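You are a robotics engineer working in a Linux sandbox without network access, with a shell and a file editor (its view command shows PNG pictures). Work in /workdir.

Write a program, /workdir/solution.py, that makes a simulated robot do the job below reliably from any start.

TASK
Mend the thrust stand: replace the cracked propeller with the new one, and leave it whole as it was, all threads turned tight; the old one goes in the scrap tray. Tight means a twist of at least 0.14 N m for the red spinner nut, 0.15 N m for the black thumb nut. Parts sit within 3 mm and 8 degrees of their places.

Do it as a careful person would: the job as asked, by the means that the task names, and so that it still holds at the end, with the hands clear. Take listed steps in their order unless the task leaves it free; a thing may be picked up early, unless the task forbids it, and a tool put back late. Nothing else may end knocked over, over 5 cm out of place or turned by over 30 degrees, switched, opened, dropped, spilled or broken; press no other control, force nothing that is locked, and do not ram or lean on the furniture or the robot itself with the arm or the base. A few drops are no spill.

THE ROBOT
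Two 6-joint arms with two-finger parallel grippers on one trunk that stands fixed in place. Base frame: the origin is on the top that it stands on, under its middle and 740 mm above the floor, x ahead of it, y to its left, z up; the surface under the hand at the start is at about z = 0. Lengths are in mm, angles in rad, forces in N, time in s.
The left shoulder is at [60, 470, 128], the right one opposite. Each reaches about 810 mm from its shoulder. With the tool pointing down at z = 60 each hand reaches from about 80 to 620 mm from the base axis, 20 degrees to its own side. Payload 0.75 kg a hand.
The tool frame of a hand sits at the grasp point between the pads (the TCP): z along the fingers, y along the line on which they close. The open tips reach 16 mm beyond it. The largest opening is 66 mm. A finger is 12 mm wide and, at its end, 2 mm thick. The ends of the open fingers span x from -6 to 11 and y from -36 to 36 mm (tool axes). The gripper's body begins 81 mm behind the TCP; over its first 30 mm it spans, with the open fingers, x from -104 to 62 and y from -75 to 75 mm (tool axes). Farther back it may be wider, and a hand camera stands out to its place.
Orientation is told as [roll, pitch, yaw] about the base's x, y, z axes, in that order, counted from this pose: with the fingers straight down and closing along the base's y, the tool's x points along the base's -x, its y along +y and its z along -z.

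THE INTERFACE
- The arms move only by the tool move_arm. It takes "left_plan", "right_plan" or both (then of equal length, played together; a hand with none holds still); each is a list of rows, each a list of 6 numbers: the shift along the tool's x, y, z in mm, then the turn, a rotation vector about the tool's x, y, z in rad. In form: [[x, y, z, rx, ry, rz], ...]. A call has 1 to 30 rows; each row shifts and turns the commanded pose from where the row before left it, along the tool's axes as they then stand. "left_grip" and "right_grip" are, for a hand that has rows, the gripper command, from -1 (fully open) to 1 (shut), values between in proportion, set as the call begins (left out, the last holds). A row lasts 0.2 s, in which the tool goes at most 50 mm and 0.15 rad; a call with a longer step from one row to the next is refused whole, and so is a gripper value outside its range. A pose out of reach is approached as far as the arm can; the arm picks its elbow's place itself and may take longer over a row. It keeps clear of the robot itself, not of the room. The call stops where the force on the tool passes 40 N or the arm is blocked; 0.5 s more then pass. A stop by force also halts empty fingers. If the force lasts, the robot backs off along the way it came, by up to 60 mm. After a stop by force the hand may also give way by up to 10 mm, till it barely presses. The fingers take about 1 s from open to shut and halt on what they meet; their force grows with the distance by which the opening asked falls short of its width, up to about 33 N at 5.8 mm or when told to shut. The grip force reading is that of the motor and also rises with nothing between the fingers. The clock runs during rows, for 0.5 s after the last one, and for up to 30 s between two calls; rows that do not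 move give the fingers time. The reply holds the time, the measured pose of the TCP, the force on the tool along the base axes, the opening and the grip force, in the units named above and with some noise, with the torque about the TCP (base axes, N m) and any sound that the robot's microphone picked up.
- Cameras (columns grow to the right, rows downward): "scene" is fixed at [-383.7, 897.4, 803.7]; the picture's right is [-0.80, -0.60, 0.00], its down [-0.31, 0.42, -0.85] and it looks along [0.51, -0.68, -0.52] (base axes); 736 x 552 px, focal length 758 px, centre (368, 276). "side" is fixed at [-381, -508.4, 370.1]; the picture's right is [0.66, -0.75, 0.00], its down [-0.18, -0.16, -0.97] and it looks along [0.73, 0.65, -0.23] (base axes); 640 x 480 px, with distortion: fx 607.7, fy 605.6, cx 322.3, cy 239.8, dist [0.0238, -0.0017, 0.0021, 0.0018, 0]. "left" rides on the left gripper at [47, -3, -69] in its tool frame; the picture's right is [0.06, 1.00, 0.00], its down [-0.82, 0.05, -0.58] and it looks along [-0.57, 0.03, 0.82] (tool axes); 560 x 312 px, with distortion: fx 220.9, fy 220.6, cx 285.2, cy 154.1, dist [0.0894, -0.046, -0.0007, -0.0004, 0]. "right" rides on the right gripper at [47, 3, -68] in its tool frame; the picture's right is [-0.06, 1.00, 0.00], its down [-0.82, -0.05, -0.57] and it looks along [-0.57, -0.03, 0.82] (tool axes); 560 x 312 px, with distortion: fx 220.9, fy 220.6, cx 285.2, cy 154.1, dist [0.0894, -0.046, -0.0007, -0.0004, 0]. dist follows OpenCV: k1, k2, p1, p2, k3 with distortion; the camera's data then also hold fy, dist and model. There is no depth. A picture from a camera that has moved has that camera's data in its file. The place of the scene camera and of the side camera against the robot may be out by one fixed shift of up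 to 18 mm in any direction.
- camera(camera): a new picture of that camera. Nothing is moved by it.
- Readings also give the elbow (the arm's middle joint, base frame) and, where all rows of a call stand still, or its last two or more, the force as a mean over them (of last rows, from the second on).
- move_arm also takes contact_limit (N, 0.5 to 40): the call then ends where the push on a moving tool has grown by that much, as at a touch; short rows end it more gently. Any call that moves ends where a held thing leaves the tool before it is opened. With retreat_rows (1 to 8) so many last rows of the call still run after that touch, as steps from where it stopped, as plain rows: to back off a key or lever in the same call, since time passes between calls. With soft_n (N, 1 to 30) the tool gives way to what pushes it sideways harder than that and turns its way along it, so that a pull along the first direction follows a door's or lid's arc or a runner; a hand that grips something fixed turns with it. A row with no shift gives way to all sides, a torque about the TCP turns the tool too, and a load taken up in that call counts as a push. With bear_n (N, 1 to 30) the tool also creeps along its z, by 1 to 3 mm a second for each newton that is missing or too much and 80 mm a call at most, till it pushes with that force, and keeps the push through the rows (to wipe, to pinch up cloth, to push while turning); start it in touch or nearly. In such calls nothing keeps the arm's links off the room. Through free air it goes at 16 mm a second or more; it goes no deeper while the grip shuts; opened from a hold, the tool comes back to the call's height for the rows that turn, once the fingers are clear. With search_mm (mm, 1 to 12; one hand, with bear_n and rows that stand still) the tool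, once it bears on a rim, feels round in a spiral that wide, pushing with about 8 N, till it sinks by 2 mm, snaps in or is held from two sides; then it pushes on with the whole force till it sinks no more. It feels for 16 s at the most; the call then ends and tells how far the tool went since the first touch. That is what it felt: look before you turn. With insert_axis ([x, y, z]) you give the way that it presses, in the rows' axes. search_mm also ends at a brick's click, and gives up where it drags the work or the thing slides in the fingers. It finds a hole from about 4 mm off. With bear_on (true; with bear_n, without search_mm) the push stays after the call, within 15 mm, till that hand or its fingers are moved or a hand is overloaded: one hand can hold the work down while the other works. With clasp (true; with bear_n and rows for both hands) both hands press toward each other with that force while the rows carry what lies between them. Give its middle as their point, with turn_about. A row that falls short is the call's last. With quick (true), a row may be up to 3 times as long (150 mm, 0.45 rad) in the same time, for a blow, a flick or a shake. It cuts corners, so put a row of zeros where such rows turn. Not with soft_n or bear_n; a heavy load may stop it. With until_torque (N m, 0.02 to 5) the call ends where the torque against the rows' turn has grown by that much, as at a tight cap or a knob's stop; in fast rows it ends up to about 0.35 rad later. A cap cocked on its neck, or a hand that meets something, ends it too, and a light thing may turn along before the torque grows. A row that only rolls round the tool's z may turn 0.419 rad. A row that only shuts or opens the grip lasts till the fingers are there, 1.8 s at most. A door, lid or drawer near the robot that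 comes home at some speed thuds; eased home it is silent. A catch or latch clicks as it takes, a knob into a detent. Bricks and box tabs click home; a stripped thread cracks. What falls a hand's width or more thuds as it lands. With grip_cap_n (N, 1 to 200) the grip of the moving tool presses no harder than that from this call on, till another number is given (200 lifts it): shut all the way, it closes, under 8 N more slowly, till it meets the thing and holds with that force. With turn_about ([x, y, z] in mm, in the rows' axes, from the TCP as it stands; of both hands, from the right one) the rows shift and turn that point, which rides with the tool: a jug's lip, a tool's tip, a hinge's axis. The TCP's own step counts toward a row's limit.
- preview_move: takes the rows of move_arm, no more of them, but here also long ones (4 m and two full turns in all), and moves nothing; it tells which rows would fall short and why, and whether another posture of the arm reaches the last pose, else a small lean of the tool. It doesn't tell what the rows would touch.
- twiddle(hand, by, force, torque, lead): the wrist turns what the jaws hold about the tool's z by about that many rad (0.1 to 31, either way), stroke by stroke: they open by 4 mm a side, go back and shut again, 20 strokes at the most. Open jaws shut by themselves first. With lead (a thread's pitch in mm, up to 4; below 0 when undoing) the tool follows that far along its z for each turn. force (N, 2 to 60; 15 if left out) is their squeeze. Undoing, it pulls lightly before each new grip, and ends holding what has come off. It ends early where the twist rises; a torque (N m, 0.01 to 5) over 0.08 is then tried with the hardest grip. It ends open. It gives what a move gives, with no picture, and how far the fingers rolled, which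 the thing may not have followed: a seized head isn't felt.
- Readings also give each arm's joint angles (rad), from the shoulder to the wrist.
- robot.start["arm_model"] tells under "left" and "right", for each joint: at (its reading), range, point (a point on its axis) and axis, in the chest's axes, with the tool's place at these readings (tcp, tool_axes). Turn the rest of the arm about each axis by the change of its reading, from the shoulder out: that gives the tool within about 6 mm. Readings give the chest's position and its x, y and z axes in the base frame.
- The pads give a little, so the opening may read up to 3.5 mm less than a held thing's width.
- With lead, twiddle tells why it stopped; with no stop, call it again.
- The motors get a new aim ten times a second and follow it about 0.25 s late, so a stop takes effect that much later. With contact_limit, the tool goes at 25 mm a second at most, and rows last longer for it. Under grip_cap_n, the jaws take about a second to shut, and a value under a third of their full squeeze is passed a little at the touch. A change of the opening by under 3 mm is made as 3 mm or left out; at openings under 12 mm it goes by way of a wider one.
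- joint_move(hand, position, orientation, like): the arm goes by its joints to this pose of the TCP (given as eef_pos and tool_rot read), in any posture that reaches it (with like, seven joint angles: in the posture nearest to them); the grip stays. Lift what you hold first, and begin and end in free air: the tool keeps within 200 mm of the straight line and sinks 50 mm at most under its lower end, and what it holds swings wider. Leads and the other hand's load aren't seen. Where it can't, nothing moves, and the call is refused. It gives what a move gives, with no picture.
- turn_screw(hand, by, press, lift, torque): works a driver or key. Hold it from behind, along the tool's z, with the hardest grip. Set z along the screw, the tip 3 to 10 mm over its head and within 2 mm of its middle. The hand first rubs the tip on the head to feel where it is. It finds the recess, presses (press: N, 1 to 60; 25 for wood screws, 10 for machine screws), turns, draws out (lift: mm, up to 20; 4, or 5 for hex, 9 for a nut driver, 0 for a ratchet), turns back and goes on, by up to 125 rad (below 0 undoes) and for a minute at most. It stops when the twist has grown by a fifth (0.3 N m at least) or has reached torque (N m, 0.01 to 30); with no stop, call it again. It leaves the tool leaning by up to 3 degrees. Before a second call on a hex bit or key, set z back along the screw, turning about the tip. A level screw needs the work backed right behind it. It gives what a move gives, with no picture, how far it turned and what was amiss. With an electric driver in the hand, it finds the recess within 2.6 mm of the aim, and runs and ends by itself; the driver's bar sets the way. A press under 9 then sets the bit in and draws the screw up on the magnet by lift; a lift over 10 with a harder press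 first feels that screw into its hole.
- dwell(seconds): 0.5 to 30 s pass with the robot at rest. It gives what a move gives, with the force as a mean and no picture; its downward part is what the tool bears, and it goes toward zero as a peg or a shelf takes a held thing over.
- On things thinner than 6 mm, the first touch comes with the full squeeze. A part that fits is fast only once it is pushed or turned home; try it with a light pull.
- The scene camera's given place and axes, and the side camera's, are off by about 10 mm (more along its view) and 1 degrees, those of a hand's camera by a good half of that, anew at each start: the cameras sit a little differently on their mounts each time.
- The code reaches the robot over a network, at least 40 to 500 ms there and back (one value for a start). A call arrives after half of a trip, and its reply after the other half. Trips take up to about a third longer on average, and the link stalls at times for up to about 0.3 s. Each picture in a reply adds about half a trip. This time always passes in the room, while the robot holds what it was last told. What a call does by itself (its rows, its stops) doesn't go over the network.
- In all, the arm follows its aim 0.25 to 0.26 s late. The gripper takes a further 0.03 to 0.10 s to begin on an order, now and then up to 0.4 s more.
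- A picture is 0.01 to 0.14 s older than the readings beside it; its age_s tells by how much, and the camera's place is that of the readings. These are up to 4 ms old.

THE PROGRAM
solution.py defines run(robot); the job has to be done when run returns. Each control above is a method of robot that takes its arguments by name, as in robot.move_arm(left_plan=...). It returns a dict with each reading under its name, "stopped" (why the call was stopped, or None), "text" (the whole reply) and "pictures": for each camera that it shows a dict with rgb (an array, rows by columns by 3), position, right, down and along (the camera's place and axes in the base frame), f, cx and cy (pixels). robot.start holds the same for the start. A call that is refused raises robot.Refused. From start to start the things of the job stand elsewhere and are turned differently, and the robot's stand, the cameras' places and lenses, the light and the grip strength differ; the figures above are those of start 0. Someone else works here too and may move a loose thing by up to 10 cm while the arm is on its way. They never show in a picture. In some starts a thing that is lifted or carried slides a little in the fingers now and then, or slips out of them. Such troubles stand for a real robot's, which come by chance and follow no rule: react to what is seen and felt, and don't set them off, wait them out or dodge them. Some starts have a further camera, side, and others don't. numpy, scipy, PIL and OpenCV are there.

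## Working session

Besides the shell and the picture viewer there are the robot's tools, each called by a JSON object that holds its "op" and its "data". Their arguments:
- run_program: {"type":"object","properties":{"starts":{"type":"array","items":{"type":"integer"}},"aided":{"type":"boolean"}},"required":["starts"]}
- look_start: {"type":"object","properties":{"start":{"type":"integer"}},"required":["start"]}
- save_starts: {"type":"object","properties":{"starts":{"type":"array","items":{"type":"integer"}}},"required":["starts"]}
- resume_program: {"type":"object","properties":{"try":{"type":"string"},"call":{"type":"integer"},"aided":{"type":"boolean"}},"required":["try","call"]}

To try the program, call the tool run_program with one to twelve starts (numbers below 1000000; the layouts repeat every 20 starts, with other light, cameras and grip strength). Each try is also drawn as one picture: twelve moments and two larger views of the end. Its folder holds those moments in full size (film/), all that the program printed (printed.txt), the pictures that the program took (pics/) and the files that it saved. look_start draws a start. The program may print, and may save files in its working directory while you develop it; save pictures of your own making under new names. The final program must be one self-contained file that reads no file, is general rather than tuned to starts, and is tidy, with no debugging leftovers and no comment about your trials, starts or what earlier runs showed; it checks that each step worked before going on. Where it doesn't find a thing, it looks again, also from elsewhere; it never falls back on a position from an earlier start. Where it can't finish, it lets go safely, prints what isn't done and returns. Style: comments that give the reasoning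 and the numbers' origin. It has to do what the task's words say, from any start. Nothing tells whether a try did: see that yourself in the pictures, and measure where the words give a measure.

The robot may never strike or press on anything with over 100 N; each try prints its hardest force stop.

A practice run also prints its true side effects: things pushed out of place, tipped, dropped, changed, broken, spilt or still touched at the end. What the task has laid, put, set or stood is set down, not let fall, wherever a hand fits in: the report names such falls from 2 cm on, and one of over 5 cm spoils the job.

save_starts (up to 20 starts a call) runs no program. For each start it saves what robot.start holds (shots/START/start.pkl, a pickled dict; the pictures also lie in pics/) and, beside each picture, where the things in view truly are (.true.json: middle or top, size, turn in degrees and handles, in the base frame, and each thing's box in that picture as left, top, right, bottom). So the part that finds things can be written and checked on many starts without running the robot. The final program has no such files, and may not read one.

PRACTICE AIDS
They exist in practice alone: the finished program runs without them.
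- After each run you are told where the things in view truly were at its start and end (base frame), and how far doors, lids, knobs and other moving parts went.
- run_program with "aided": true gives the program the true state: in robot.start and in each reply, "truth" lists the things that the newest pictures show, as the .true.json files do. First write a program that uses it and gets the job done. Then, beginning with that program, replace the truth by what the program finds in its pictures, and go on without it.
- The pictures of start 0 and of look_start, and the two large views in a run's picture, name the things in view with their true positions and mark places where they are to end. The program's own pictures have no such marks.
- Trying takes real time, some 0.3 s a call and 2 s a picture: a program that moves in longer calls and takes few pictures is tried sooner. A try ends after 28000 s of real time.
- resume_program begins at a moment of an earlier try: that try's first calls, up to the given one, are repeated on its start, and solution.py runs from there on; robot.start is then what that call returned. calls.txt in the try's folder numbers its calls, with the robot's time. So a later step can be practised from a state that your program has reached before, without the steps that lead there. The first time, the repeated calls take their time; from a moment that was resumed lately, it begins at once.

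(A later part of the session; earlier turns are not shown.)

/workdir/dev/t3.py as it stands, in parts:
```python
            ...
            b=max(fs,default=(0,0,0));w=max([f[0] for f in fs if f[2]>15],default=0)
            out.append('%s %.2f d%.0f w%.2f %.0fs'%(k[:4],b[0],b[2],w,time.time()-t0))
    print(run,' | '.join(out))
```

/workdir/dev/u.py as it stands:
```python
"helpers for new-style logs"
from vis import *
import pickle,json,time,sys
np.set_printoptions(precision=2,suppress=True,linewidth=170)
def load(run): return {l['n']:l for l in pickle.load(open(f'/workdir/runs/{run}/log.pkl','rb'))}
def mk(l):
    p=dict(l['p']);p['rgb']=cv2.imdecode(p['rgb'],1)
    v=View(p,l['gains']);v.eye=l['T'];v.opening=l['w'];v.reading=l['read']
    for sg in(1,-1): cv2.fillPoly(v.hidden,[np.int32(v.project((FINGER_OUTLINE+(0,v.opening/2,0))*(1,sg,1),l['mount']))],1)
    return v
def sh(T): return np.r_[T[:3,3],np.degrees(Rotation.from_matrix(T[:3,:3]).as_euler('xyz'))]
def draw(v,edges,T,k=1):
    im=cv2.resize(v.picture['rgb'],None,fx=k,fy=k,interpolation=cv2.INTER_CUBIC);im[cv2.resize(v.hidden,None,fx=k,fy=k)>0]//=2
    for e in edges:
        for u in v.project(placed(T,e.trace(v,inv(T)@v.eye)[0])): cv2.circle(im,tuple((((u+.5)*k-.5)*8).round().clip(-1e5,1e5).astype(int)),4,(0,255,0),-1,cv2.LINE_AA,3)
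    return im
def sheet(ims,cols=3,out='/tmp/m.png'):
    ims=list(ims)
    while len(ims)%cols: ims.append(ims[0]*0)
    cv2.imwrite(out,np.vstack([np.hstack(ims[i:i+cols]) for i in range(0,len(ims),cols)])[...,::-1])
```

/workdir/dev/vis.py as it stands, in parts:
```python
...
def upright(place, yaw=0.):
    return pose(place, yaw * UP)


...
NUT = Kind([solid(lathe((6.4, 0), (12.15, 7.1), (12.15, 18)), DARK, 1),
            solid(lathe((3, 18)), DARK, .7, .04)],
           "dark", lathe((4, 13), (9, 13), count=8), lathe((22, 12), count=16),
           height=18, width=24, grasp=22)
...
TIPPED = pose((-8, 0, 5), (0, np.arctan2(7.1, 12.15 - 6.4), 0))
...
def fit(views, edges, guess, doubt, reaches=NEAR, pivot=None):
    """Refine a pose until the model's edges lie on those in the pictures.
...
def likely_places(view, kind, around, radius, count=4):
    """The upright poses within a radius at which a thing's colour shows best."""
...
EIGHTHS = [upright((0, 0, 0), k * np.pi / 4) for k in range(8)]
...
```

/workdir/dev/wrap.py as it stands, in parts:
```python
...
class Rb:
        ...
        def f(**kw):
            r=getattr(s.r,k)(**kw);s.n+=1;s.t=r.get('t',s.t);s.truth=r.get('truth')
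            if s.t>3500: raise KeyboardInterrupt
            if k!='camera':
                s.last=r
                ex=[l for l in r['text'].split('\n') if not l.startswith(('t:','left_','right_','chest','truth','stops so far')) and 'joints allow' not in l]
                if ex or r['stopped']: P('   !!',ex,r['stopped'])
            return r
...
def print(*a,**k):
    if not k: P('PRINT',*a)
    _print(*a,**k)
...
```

{"op": "run_program", "data": {"starts": [164,165,166,167,168,169,170,171,172,173,180,183]}}

```text
start 164: the program ran to its end; ended at 1388 s after 764 calls; force stops 0; side effects: none; picture: runs/043_start164/film.png
truly, at the start (base frame, mm): new propeller middle [315.0, -275.0, 23.0], turned -86.0 degrees; propeller washer middle [315.0, 0.0, 65.0], turned -90.0 degrees; yellow wire guard middle [315.0, 0.0, 77.0], turned -90.0 degrees; red spinner nut middle [315.0, 0.0, 82.0], turned -90.0 degrees; black thumb nut middle [315.0, 112.0, 83.0], turned -90.0 degrees; black thumb nut middle [315.0, -112.0, 83.0], turned -90.0 degrees; cracked propeller middle [315.0, 0.0, 55.0], turned -90.0 degrees; scrap top [297.0, 233.0, 4.0], turned -164.0 degrees; scrap tray middle [297.0, 233.0, 14.0], turned -164.0 degrees; thrust stand leaflet middle [578.0, 90.0, 133.0], turned -100.0 degrees
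truly, at the end (base frame, mm): new propeller middle [315.0, 1.0, 55.0], turned -90.0 degrees; propeller washer middle [315.0, 0.0, 65.0], turned -90.0 degrees; yellow wire guard middle [314.0, 0.0, 77.0], turned -90.0 degrees; red spinner nut middle [315.0, 0.0, 82.0], turned -114.0 degrees; black thumb nut middle [315.0, 112.0, 83.0], turned -11.0 degrees; black thumb nut middle [315.0, -112.0, 83.0], turned -141.0 degrees; cracked propeller middle [301.0, 232.0, 9.0], turned 16.0 degrees; scrap top [297.0, 233.0, 4.0], turned -164.0 degrees; scrap tray middle [297.0, 233.0, 14.0], turned -164.0 degrees; bench power supply middle [400.0, -520.0, 45.0], turned -90.0 degrees; thrust stand leaflet middle [578.0, 90.0, 133.0], turned -100.0 degrees
The propeller is replaced and all three nuts are tight.
end 764 1387.8 real 2651

start 165: the program ran to its end; ended at 1046 s after 732 calls; force stops 0; side effects: none; picture: runs/043_start165/film.png
truly, at the start (base frame, mm): new propeller middle [265.0, -325.0, 23.0], turned -86.0 degrees; propeller washer middle [265.0, -50.0, 65.0], turned -90.0 degrees; yellow wire guard middle [265.0, -50.0, 77.0], turned -90.0 degrees; red spinner nut middle [265.0, -50.0, 82.0], turned -90.0 degrees; black thumb nut middle [265.0, 62.0, 83.0], turned -90.0 degrees; black thumb nut middle [265.0, -162.0, 83.0], turned -90.0 degrees; cracked propeller middle [265.0, -50.0, 55.0], turned -90.0 degrees; scrap top [318.0, 227.0, 4.0], turned -67.0 degrees; scrap tray middle [318.0, 227.0, 14.0], turned -67.0 degrees; thrust stand leaflet middle [586.0, -52.0, 133.0], turned -88.0 degrees
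truly, at the end (base frame, mm): new propeller middle [265.0, -50.0, 55.0], turned -90.0 degrees; propeller washer middle [265.0, -50.0, 65.0], turned -89.0 degrees; yellow wire guard middle [264.0, -51.0, 77.0], turned -90.0 degrees; red spinner nut middle [265.0, -50.0, 82.0], turned -136.0 degrees; black thumb nut middle [265.0, 62.0, 83.0], turned -30.0 degrees; black thumb nut middle [265.0, -162.0, 83.0], turned -141.0 degrees; cracked propeller middle [317.0, 221.0, 9.0], turned -68.0 degrees; scrap top [318.0, 227.0, 4.0], turned -67.0 degrees; scrap tray middle [318.0, 227.0, 14.0], turned -67.0 degrees; bench power supply middle [350.0, -570.0, 45.0], turned -90.0 degrees
The propeller is replaced and all three nuts are tight.
end 732 1045.7 real 1910

start 166: the program ran to its end; ended at 1257 s after 758 calls; force stops 0; side effects: none; picture: runs/043_start166/film.png
truly, at the start (base frame, mm): new propeller middle [265.0, -375.0, 23.0], turned -86.0 degrees; propeller washer middle [265.0, -100.0, 65.0], turned -90.0 degrees; yellow wire guard middle [265.0, -100.0, 77.0], turned -90.0 degrees; red spinner nut middle [265.0, -100.0, 82.0], turned -90.0 degrees; black thumb nut middle [265.0, 12.0, 83.0], turned -90.0 degrees; black thumb nut middle [265.0, -212.0, 83.0], turned -90.0 degrees; cracked propeller middle [265.0, -100.0, 55.0], turned -90.0 degrees; scrap top [346.0, 206.0, 4.0], turned -123.0 degrees; scrap tray middle [346.0, 206.0, 14.0], turned -123.0 degrees; thrust stand leaflet middle [601.0, -33.0, 133.0], turned -95.0 degrees; bench power supply middle [350.0, -620.0, 45.0], turned -90.0 degrees
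truly, at the end (base frame, mm): new propeller middle [266.0, -100.0, 55.0], turned -89.0 degrees; propeller washer middle [265.0, -100.0, 65.0], turned -111.0 degrees; yellow wire guard middle [265.0, -100.0, 77.0], turned -90.0 degrees; red spinner nut middle [265.0, -100.0, 82.0], turned -114.0 degrees; black thumb nut middle [265.0, 12.0, 83.0], turned -32.0 degrees; black thumb nut middle [265.0, -212.0, 83.0], turned -125.0 degrees; cracked propeller middle [343.0, 198.0, 9.0], turned -124.0 degrees; scrap top [346.0, 206.0, 4.0], turned -123.0 degrees; scrap tray middle [346.0, 206.0, 14.0], turned -123.0 degrees; bench power supply middle [350.0, -620.0, 45.0], turned -90.0 degrees
washer: the fingers did not meet it
The propeller is replaced and all three nuts are tight.
end 758 1257.2 real 2290

start 167: the program ran to its end; ended at 1061 s after 738 calls; force stops 0; side effects: none; picture: runs/043_start167/film.png
truly, at the start (base frame, mm): new propeller middle [265.0, -375.0, 23.0], turned -86.0 degrees; propeller washer middle [265.0, -100.0, 65.0], turned -90.0 degrees; yellow wire guard middle [265.0, -100.0, 77.0], turned -90.0 degrees; red spinner nut middle [265.0, -100.0, 82.0], turned -90.0 degrees; black thumb nut middle [265.0, 12.0, 83.0], turned -90.0 degrees; black thumb nut middle [265.0, -212.0, 83.0], turned -90.0 degrees; cracked propeller middle [265.0, -100.0, 55.0], turned -90.0 degrees; scrap top [350.0, 184.0, 4.0], turned -90.0 degrees; scrap tray middle [350.0, 184.0, 14.0], turned -90.0 degrees; thrust stand leaflet middle [598.0, -234.0, 133.0], turned -91.0 degrees; bench power supply middle [350.0, -620.0, 45.0], turned -90.0 degrees
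truly, at the end (base frame, mm): new propeller middle [264.0, -100.0, 55.0], turned -90.0 degrees; propeller washer middle [265.0, -101.0, 65.0], turned -89.0 degrees; yellow wire guard middle [265.0, -100.0, 77.0], turned -90.0 degrees; red spinner nut middle [265.0, -100.0, 82.0], turned -116.0 degrees; black thumb nut middle [265.0, 12.0, 83.0], turned -15.0 degrees; black thumb nut middle [265.0, -212.0, 83.0], turned -141.0 degrees; cracked propeller middle [349.0, 179.0, 9.0], turned -90.0 degrees; scrap top [350.0, 184.0, 4.0], turned -90.0 degrees; scrap tray middle [350.0, 184.0, 14.0], turned -90.0 degrees; bench power supply middle [350.0, -620.0, 45.0], turned -90.0 degrees; thrust stand leaflet middle [598.0, -234.0, 133.0], turned -91.0 degrees
The propeller is replaced and all three nuts are tight.
end 738 1060.7 real 1941

start 168: the program ran to its end; ended at 1236 s after 754 calls; force stops 0; side effects: none; picture: runs/043_start168/film.png
truly, at the start (base frame, mm): new propeller middle [265.0, -325.0, 23.0], turned -86.0 degrees; propeller washer middle [265.0, -50.0, 65.0], turned -90.0 degrees; yellow wire guard middle [265.0, -50.0, 77.0], turned -90.0 degrees; red spinner nut middle [265.0, -50.0, 82.0], turned -90.0 degrees; black thumb nut middle [265.0, 62.0, 83.0], turned -90.0 degrees; black thumb nut middle [265.0, -162.0, 83.0], turned -90.0 degrees; cracked propeller middle [265.0, -50.0, 55.0], turned -90.0 degrees; scrap top [238.0, 256.0, 4.0], turned -54.0 degrees; thrust stand leaflet middle [526.0, 70.0, 133.0], turned -95.0 degrees; scrap tray middle [238.0, 256.0, 14.0], turned -54.0 degrees; bench power supply middle [350.0, -570.0, 45.0], turned -90.0 degrees
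truly, at the end (base frame, mm): new propeller middle [265.0, -50.0, 55.0], turned -90.0 degrees; propeller washer middle [265.0, -50.0, 65.0], turned -90.0 degrees; yellow wire guard middle [264.0, -49.0, 77.0], turned -90.0 degrees; red spinner nut middle [265.0, -50.0, 82.0], turned -115.0 degrees; black thumb nut middle [265.0, 62.0, 83.0], turned -29.0 degrees; black thumb nut middle [265.0, -162.0, 83.0], turned -139.0 degrees; cracked propeller middle [240.0, 256.0, 9.0], turned -53.0 degrees; scrap top [238.0, 256.0, 4.0], turned -54.0 degrees; scrap tray middle [238.0, 256.0, 14.0], turned -54.0 degrees; bench power supply middle [350.0, -570.0, 45.0], turned -90.0 degrees; thrust stand leaflet middle [526.0, 70.0, 133.0], turned -95.0 degrees
right thumb nut: it slipped out of the fingers
The propeller is replaced and all three nuts are tight.
end 754 1236.3 real 2392

start 169: the program ran to its end; ended at 209 s after 145 calls; force stops 0; side effects: none; picture: runs/043_start169/film.png
truly, at the start (base frame, mm): new propeller middle [265.0, -325.0, 23.0], turned -86.0 degrees; propeller washer middle [265.0, -50.0, 65.0], turned -90.0 degrees; yellow wire guard middle [265.0, -50.0, 77.0], turned -90.0 degrees; red spinner nut middle [265.0, -50.0, 82.0], turned -90.0 degrees; black thumb nut middle [265.0, 62.0, 83.0], turned -90.0 degrees; black thumb nut middle [265.0, -162.0, 83.0], turned -90.0 degrees; cracked propeller middle [265.0, -50.0, 55.0], turned -90.0 degrees; scrap top [322.0, 232.0, 4.0], turned -94.0 degrees; scrap tray middle [322.0, 232.0, 14.0], turned -94.0 degrees; thrust stand leaflet middle [531.0, -115.0, 133.0], turned -99.0 degrees
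truly, at the end (base frame, mm): new propeller middle [265.0, -325.0, 23.0], turned -86.0 degrees; propeller washer middle [265.0, -50.0, 65.0], turned -90.0 degrees; yellow wire guard middle [265.0, -50.0, 77.0], turned -90.0 degrees; red spinner nut middle [265.0, -50.0, 82.0], turned -90.0 degrees; black thumb nut middle [265.0, 62.0, 83.0], turned -90.0 degrees; black thumb nut middle [95.0, -306.0, 11.0], turned -91.0 degrees; cracked propeller middle [265.0, -50.0, 55.0], turned -90.0 degrees; scrap top [322.0, 232.0, 4.0], turned -94.0 degrees; scrap tray middle [322.0, 232.0, 14.0], turned -94.0 degrees; bench power supply middle [350.0, -570.0, 45.0], turned -90.0 degrees; thrust stand leaflet middle [531.0, -115.0, 133.0], turned -99.0 degrees
right thumb nut: it slipped out of the fingers
Stopped: the right thumb nut lies where the hand cannot get at it
Not done: take the right thumb nut off; take the left thumb nut off; take the guard off; take the spinner nut off; take the washer off; put the cracked propeller in the scrap tray; put the new propeller on; put the washer on; put the spinner nut on; put the guard on; put the left thumb nut on; put the right thumb nut on
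end 145 209.2 real 427

start 170: the program ran to its end; ended at 1082 s after 751 calls; force stops 0; side effects: none; picture: runs/043_start170/film.png
truly, at the start (base frame, mm): new propeller middle [265.0, -325.0, 23.0], turned -86.0 degrees; propeller washer middle [265.0, -50.0, 65.0], turned -90.0 degrees; yellow wire guard middle [265.0, -50.0, 77.0], turned -90.0 degrees; red spinner nut middle [265.0, -50.0, 82.0], turned -90.0 degrees; black thumb nut middle [265.0, 62.0, 83.0], turned -90.0 degrees; black thumb nut middle [265.0, -162.0, 83.0], turned -90.0 degrees; cracked propeller middle [265.0, -50.0, 55.0], turned -90.0 degrees; scrap top [175.0, 241.0, 4.0], turned -93.0 degrees; thrust stand leaflet middle [532.0, -143.0, 133.0], turned -102.0 degrees; scrap tray middle [175.0, 241.0, 14.0], turned -93.0 degrees
truly, at the end (base frame, mm): new propeller middle [266.0, -50.0, 55.0], turned -90.0 degrees; propeller washer middle [265.0, -50.0, 65.0], turned -90.0 degrees; yellow wire guard middle [265.0, -49.0, 77.0], turned -90.0 degrees; red spinner nut middle [265.0, -50.0, 82.0], turned -117.0 degrees; black thumb nut middle [265.0, 62.0, 83.0], turned -33.0 degrees; black thumb nut middle [265.0, -162.0, 83.0], turned -170.0 degrees; cracked propeller middle [179.0, 237.0, 9.0], turned -93.0 degrees; scrap top [175.0, 241.0, 4.0], turned -93.0 degrees; scrap tray middle [175.0, 241.0, 14.0], turned -93.0 degrees; bench power supply middle [350.0, -570.0, 45.0], turned -90.0 degrees; thrust stand leaflet middle [532.0, -143.0, 133.0], turned -102.0 degrees
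right thumb nut: it is no longer where it was seen
The propeller is replaced and all three nuts are tight.
end 751 1081.8 real 1929

start 171: the program ran to its end; ended at 1086 s after 735 calls; force stops 0; side effects: none; picture: runs/043_start171/film.png
truly, at the start (base frame, mm): new propeller middle [265.0, -325.0, 23.0], turned -86.0 degrees; propeller washer middle [265.0, -50.0, 65.0], turned -90.0 degrees; yellow wire guard middle [265.0, -50.0, 77.0], turned -90.0 degrees; red spinner nut middle [265.0, -50.0, 82.0], turned -90.0 degrees; black thumb nut middle [265.0, 62.0, 83.0], turned -90.0 degrees; black thumb nut middle [265.0, -162.0, 83.0], turned -90.0 degrees; cracked propeller middle [265.0, -50.0, 55.0], turned -90.0 degrees; scrap top [168.0, 239.0, 4.0], turned -65.0 degrees; thrust stand leaflet middle [540.0, -35.0, 133.0], turned -102.0 degrees; scrap tray middle [168.0, 239.0, 14.0], turned -65.0 degrees
truly, at the end (base frame, mm): new propeller middle [265.0, -49.0, 55.0], turned -90.0 degrees; propeller washer middle [266.0, -50.0, 65.0], turned -89.0 degrees; yellow wire guard middle [265.0, -49.0, 77.0], turned -90.0 degrees; red spinner nut middle [265.0, -50.0, 82.0], turned -114.0 degrees; black thumb nut middle [265.0, 62.0, 83.0], turned -33.0 degrees; black thumb nut middle [265.0, -162.0, 83.0], turned -140.0 degrees; cracked propeller middle [167.0, 233.0, 9.0], turned -44.0 degrees; scrap top [168.0, 239.0, 4.0], turned -65.0 degrees; scrap tray middle [168.0, 239.0, 14.0], turned -65.0 degrees; bench power supply middle [350.0, -570.0, 45.0], turned -90.0 degrees
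The propeller is replaced and all three nuts are tight.
end 735 1086.4 real 2105

start 172: the program ran to its end; ended at 1112 s after 781 calls; force stops 0; side effects: none; picture: runs/043_start172/film.png
truly, at the start (base frame, mm): new propeller middle [265.0, -325.0, 23.0], turned -86.0 degrees; propeller washer middle [265.0, -50.0, 65.0], turned -90.0 degrees; yellow wire guard middle [265.0, -50.0, 77.0], turned -90.0 degrees; red spinner nut middle [265.0, -50.0, 82.0], turned -90.0 degrees; black thumb nut middle [265.0, 62.0, 83.0], turned -90.0 degrees; black thumb nut middle [265.0, -162.0, 83.0], turned -90.0 degrees; cracked propeller middle [265.0, -50.0, 55.0], turned -90.0 degrees; scrap top [266.0, 251.0, 4.0], turned -78.0 degrees; thrust stand leaflet middle [562.0, 7.0, 133.0], turned -104.0 degrees; scrap tray middle [266.0, 251.0, 14.0], turned -78.0 degrees
truly, at the end (base frame, mm): new propeller middle [265.0, -50.0, 55.0], turned -90.0 degrees; propeller washer middle [265.0, -50.0, 65.0], turned -50.0 degrees; yellow wire guard middle [265.0, -49.0, 77.0], turned -90.0 degrees; red spinner nut middle [265.0, -50.0, 82.0], turned -115.0 degrees; black thumb nut middle [265.0, 62.0, 83.0], turned -28.0 degrees; black thumb nut middle [265.0, -162.0, 83.0], turned 174.0 degrees; cracked propeller middle [268.0, 251.0, 9.0], turned -78.0 degrees; scrap top [266.0, 251.0, 4.0], turned -78.0 degrees; scrap tray middle [266.0, 251.0, 14.0], turned -78.0 degrees; bench power supply middle [350.0, -570.0, 45.0], turned -90.0 degrees
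right thumb nut: it is no longer where it was seen
The propeller is replaced and all three nuts are tight.
end 781 1112.1 real 2067

start 173: the program ran to its end; ended at 1323 s after 748 calls; force stops 0; side effects: none; picture: runs/043_start173/film.png
truly, at the start (base frame, mm): new propeller middle [265.0, -325.0, 23.0], turned -86.0 degrees; propeller washer middle [265.0, -50.0, 65.0], turned -90.0 degrees; yellow wire guard middle [265.0, -50.0, 77.0], turned -90.0 degrees; red spinner nut middle [265.0, -50.0, 82.0], turned -90.0 degrees; black thumb nut middle [265.0, 62.0, 83.0], turned -90.0 degrees; black thumb nut middle [265.0, -162.0, 83.0], turned -90.0 degrees; cracked propeller middle [265.0, -50.0, 55.0], turned -90.0 degrees; scrap top [283.0, 267.0, 4.0], turned -92.0 degrees; thrust stand leaflet middle [491.0, 37.0, 133.0], turned -94.0 degrees; scrap tray middle [283.0, 267.0, 14.0], turned -92.0 degrees
truly, at the end (base frame, mm): new propeller middle [265.0, -50.0, 55.0], turned -91.0 degrees; propeller washer middle [265.0, -50.0, 65.0], turned -63.0 degrees; yellow wire guard middle [265.0, -50.0, 77.0], turned -90.0 degrees; red spinner nut middle [265.0, -50.0, 82.0], turned -115.0 degrees; black thumb nut middle [265.0, 62.0, 83.0], turned -23.0 degrees; black thumb nut middle [265.0, -162.0, 83.0], turned -141.0 degrees; cracked propeller middle [285.0, 265.0, 9.0], turned -92.0 degrees; scrap top [283.0, 267.0, 4.0], turned -92.0 degrees; scrap tray middle [283.0, 267.0, 14.0], turned -92.0 degrees; bench power supply middle [350.0, -570.0, 45.0], turned -90.0 degrees; thrust stand leaflet middle [491.0, 37.0, 133.0], turned -94.0 degrees
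The propeller is replaced and all three nuts are tight.
end 748 1322.7 real 2548

start 180: the program ran to its end; ended at 1121 s after 741 calls; force stops 0; side effects: none; picture: runs/043_start180/film.png
truly, at the start (base frame, mm): new propeller middle [265.0, -225.0, 23.0], turned -86.0 degrees; propeller washer middle [265.0, 50.0, 65.0], turned -90.0 degrees; yellow wire guard middle [265.0, 50.0, 77.0], turned -90.0 degrees; red spinner nut middle [265.0, 50.0, 82.0], turned -90.0 degrees; black thumb nut middle [265.0, 162.0, 83.0], turned -90.0 degrees; black thumb nut middle [265.0, -62.0, 83.0], turned -90.0 degrees; cracked propeller middle [265.0, 50.0, 55.0], turned -90.0 degrees; scrap top [273.0, 321.0, 4.0], turned -82.0 degrees; thrust stand leaflet middle [496.0, 178.0, 133.0], turned -95.0 degrees; scrap tray middle [273.0, 321.0, 14.0], turned -82.0 degrees
truly, at the end (base frame, mm): new propeller middle [265.0, 50.0, 55.0], turned -90.0 degrees; propeller washer middle [265.0, 50.0, 65.0], turned -89.0 degrees; yellow wire guard middle [264.0, 50.0, 77.0], turned -90.0 degrees; red spinner nut middle [265.0, 50.0, 82.0], turned 1.0 degrees; black thumb nut middle [265.0, 162.0, 83.0], turned -31.0 degrees; black thumb nut middle [265.0, -62.0, 83.0], turned -155.0 degrees; cracked propeller middle [273.0, 312.0, 9.0], turned -82.0 degrees; scrap top [273.0, 321.0, 4.0], turned -82.0 degrees; scrap tray middle [273.0, 321.0, 14.0], turned -82.0 degrees; bench power supply middle [350.0, -470.0, 45.0], turned -90.0 degrees; thrust stand leaflet middle [496.0, 178.0, 133.0], turned -95.0 degrees
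guard: it slipped out of the fingers
The propeller is replaced and all three nuts are tight.
end 741 1121.0 real 2029

start 183: the program ran to its end; ended at 1128 s after 736 calls; force stops 0; side effects: none; picture: runs/043_start183/film.png
truly, at the start (base frame, mm): new propeller middle [265.0, -225.0, 23.0], turned -86.0 degrees; propeller washer middle [265.0, 50.0, 65.0], turned -90.0 degrees; yellow wire guard middle [265.0, 50.0, 77.0], turned -90.0 degrees; red spinner nut middle [265.0, 50.0, 82.0], turned -90.0 degrees; black thumb nut middle [265.0, 162.0, 83.0], turned -90.0 degrees; black thumb nut middle [265.0, -62.0, 83.0], turned -90.0 degrees; cracked propeller middle [265.0, 50.0, 55.0], turned -90.0 degrees; scrap top [171.0, 278.0, 4.0], turned 39.0 degrees; scrap tray middle [171.0, 278.0, 14.0], turned 39.0 degrees; thrust stand leaflet middle [587.0, 156.0, 133.0], turned -96.0 degrees
truly, at the end (base frame, mm): new propeller middle [265.0, 50.0, 55.0], turned -90.0 degrees; propeller washer middle [265.0, 50.0, 65.0], turned -89.0 degrees; yellow wire guard middle [265.0, 50.0, 77.0], turned -90.0 degrees; red spinner nut middle [265.0, 50.0, 82.0], turned -2.0 degrees; black thumb nut middle [265.0, 162.0, 83.0], turned -31.0 degrees; black thumb nut middle [265.0, -62.0, 83.0], turned -153.0 degrees; cracked propeller middle [165.0, 273.0, 9.0], turned -142.0 degrees; scrap top [171.0, 278.0, 4.0], turned 39.0 degrees; scrap tray middle [171.0, 278.0, 14.0], turned 39.0 degrees; bench power supply middle [350.0, -470.0, 45.0], turned -90.0 degrees; thrust stand leaflet middle [587.0, 156.0, 133.0], turned -96.0 degrees
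The propeller is replaced and all three nuts are tight.
end 736 1128.3 real 2017
```

```bash
cd /workdir/runs; grep -v measure 043_start169/dbg.txt | awk '/== park/{c=1} c' | head -22 | cut -c1-230; echo; grep -v measure 043_start166/dbg.txt | grep -B7 -A5 "PRINT washer" | cut -c1-150
```

```text
[114 171] == park right thumb nut
[114 171] spot right thumb nut [ 190. -305.]
[115 172]       go r [ 258.2 -160.1  153.    -0.    -0.3 -139.2] e [-0.4  0.   0.4] [0.  0.1 0.1] F [0.7, 1.0, -1.2] w 21.2 
[117 177]       go r [ 189.9 -305.   153.    -0.    -0.1    0. ] e [0.5 1.  2.7] [ 0.4 -0.4  0.2] F [1.8, 1.9, 0.4] w 21.2 
[119 179] PRINT right thumb nut: it slipped out of the fingers
[121 183]       go r [ 189.1 -304.1  153.     0.4    0.1    0.1] e [-1.5 -0.8 -2.5] [-0.1  0.2 -0.1] F [0.8, -0.9, -1.6] w 39.9 
[121 183] == pick_up right thumb nut
[122 184]       go r [ 169.7 -303.4  123.     0.     0.     0. ] e [ 0.3 -0.3 -0.1] [ 0.2 -0.1  0. ] F [1.6, 1.7, 0.1] w 65.9 
[124 186]       go r [ 170.1 -303.7  153.     0.2   -0.1    0. ] e [-0.4 -0.4 -1.9] [-0.1  0.1 -0.1] F [-0.4, 0.1, -2.0] w 65.9 
[125 188]       go r [ 169.7 -303.4  230.     0.     0.     0. ] e [ 0.3  0.1 -0.9] [-0.2  0.1 -0.2] F [-1.4, -2.6, -1.3] w 65.9 
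[127 190]       go r [ 169.7 -303.4  230.     0.   -25.8    0. ] e [1.2 0.9 2.4] [ 0.4 -0.2  0.2] F [1.0, 1.6, 1.4] w 65.9 
[129 194]       go r [ 169.7 -303.4  230.     0.    25.8    0. ] e [-0.6  0.1 -0.7] [-0.1  0.3  0.4] F [-2.3, -1.0, -1.2] w 65.9 
[131 196]       go r [ 130.  -240.   240.     0.    34.4    0. ] e [ 1.2 -0.6 -2.1] [-0.7  0.1 -0.2] F [-0.7, -2.9, -0.9] w 65.9 
[133 198]       go r [ 170.  -260.   180.     0.    22.9    0. ] e [-0.6  0.6  2.4] [ 0.1 -0.3  0.3] F [1.8, 1.9, 1.3] w 65.9 
[135 201]       go r [ 150.  -130.   240.     0.    17.2    0. ] e [ 1.4 -0.6 -2.6] [-0.6 -0.1 -0.4] F [-1.0, -2.5, -1.1] w 65.9 
[137 203]       go r [ 200. -200.  240.    0.    0.    0.] e [0.2 0.6 1.8] [ 0.2 -0.1  0.3] F [1.5, 2.0, 1.4] w 65.9 
[139 206]       go r [ 220.  -200.   240.     0.   -25.8    0. ] e [-0.3  0.2  0.3] [ 0.4 -0.  -0.4] F [1.5, 2.3, 1.5] w 65.9 
[140 206] found right thumb nut [ 490.  -175.2    6.8    0.    51.    51. ] 
[141 206]    !! ['right hand would fall short: row 2, 3 (row 2: joint 5 at its end (1 is at the shoulder); short by 24.0 mm and 0.052 rad; another posture of the arm reaches the last pose)'] None
[142 206]    !! ['right hand would fall short: row 2, 3 (row 2: the arm is stretched; short by 25.0 mm and 0.052 rad; another posture of the arm reaches the last pose)'] None
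[143 206]    !! ['right hand would fall short: row 2, 3 (row 2: joint 6 at its end (1 is at the shoulder); short by 41.0 mm and 0.401 rad; another posture of the arm reaches the last pose)'] None
[144 206]    !! ['right hand would fall short: row 2, 3 (row 2: joint 6 at its end (1 is at the shoulder); short by 40.0 mm and 0.384 rad; another posture of the arm reaches the last pose)'] None

[408 688]       go r [ 193.5 -298.4   51.3    0.     0.     0. ] e [-0.1  0.9  2. ] [ 0.3  0.3 -0.3] F [-0.6, 0.0, 0.6] w 36.9 
[409 688]    confirm washer True 
[410 690]       go r [ 193.6 -298.4   34.1    0.     0.     0. ] e [ 0.8 -0.5 -0.2] [ 0.1 -0.2  0.4] F [-0.4, -0.1, 0.7] w 36.9 
[411 690]    confirm washer True 
[412 692]       go r [ 193.8 -298.7   26.     0.     0.     0. ] e [ 0.5 -0.8  0.1] [-0.2 -0.  -0. ] F [0.0, 0.2, 1.5] w 36.9 
[413 694]       go r [ 193.8 -298.7   20.     0.     0.     0. ] e [2.1 0.7 0.9] [ 0.1 -0.3 -0.1] F [-0.5, 0.8, 1.5] w 36.9 
[414 695]       go r [ 193.8 -298.7   20.     0.     0.     0. ] e [-0.4  0.6  0.4] [ 0.1  0.2 -0.2] F [0.4, 1.4, -0.1] w 36.9 
[415 696] PRINT washer: the fingers did not meet it
[417 701]       go r [ 192.2 -299.4  121.5   -0.3    0.5   -0.1] e [-2.3 -2.4 -1.6] [-0.   0.2 -0.1] F [0.4, -0.4, -1.8] w 40.0 
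[417 701] == pick_up washer
[418 702]       go r [ 173.8 -298.7  114.     0.     0.     0. ] e [ 1.4 -0.5 -0.1] [ 0.  -0.1 -0.2] F [1.8, 1.6, 1.5] w 66.0 
[419 702] found washer [ 204.3 -298.8    0.9    0.     0.     0. ] 
[420 702]    !! ['every row is in reach'] None
```

View /workdir/runs/043_start169/film.png

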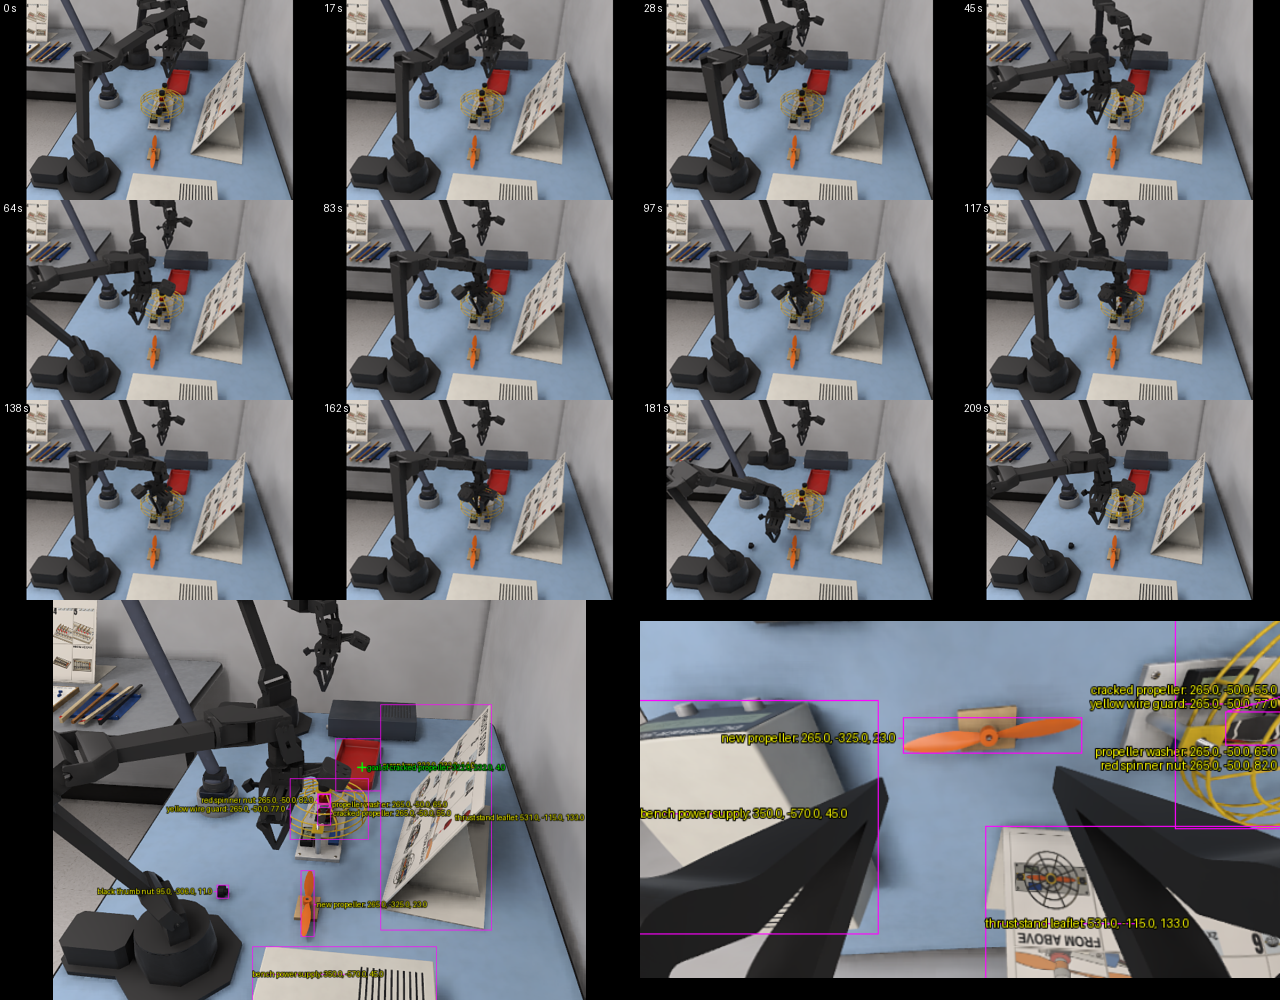

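```bash
cd /workdir/dev; export OMP_NUM_THREADS=1 OPENBLAS_NUM_THREADS=1; python - <<'EOF'
from u import *
L=load('043_start169');ims=[]
for n in [n for n in L if n>=118][:9]:
    v=mk(L[n]);im=v.picture['rgb'].copy();cv2.putText(im,str(n),(5,20),0,.6,(255,0,0),2);ims.append(im)
    g=likely_places(v,NUT,upright((170,-300,0)),300)
    if g:
        a=max((fit([v],NUT.edges,x,(5,5,3,.01,.01,1e-4)) for x in g),key=lambda f:f.share)
        b=max((fit([v],NUT.edges,x@k@TIPPED,(5,5,3,.01,.01,.3)) for x in g for k in EIGHTHS),key=lambda f:f.share)
        print(n,[tuple(x[:2,3].astype(int).tolist()) for x in g],'up',sh(a.pose)[:2].round(),'%.2f %.0f'%(a.share,a.hits),'tip',sh(b.pose).round(),'%.2f %.0f'%(b.share,b.hits))
sheet(ims)
EOF
```

```text
118 [(238, -132), (294, -44), (226, -132), (286, -56)] up [ 237. -131.] 0.27 38 tip [287. -45.   5.   0.  51.  -9.] 0.51 65
123 [(222, -528), (226, -132), (222, -516), (234, -540)] up [ 228. -543.] 0.36 47 tip [ 236. -122.    8.    0.   51. -135.] 0.30 38
126 [(282, -68), (226, -132), (250, -16), (226, -520)] up [285. -63.] 0.43 59 tip [283. -72.   6.   0.  51.  83.] 0.55 68
128 [(226, -540), (274, -84), (270, -28), (274, -72)] up [262. -31.] 0.35 47 tip [267. -78.   7.   0.  51.  -2.] 0.51 65
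130 [(90, -292), (134, -396), (50, -600), (110, -372)] up [  88. -291.] 0.51 64 tip [  97. -291.    5.    0.   51.  179.] 0.52 68
132 [(86, -288), (234, -124), (78, -356), (-38, -456)] up [  85. -289.] 0.41 51 tip [  93. -289.    4.    0.   51.  179.] 0.50 66
134 [(90, -292), (86, -304), (138, -404), (110, -372)] up [  86. -294.] 0.42 52 tip [  87. -286.    5.    0.   51.  -92.] 0.47 61
136 [(86, -292), (286, -88), (282, -48), (322, -16)] up [289. -94.] 0.44 55 tip [  90. -298.    5.   -0.   51.  142.] 0.48 66
138 [(254, -48), (282, -80), (282, -68), (282, -112)] up [280. -72.] 0.42 52 tip [273. -72.   5.   0.  51.  -9.] 0.58 74
```

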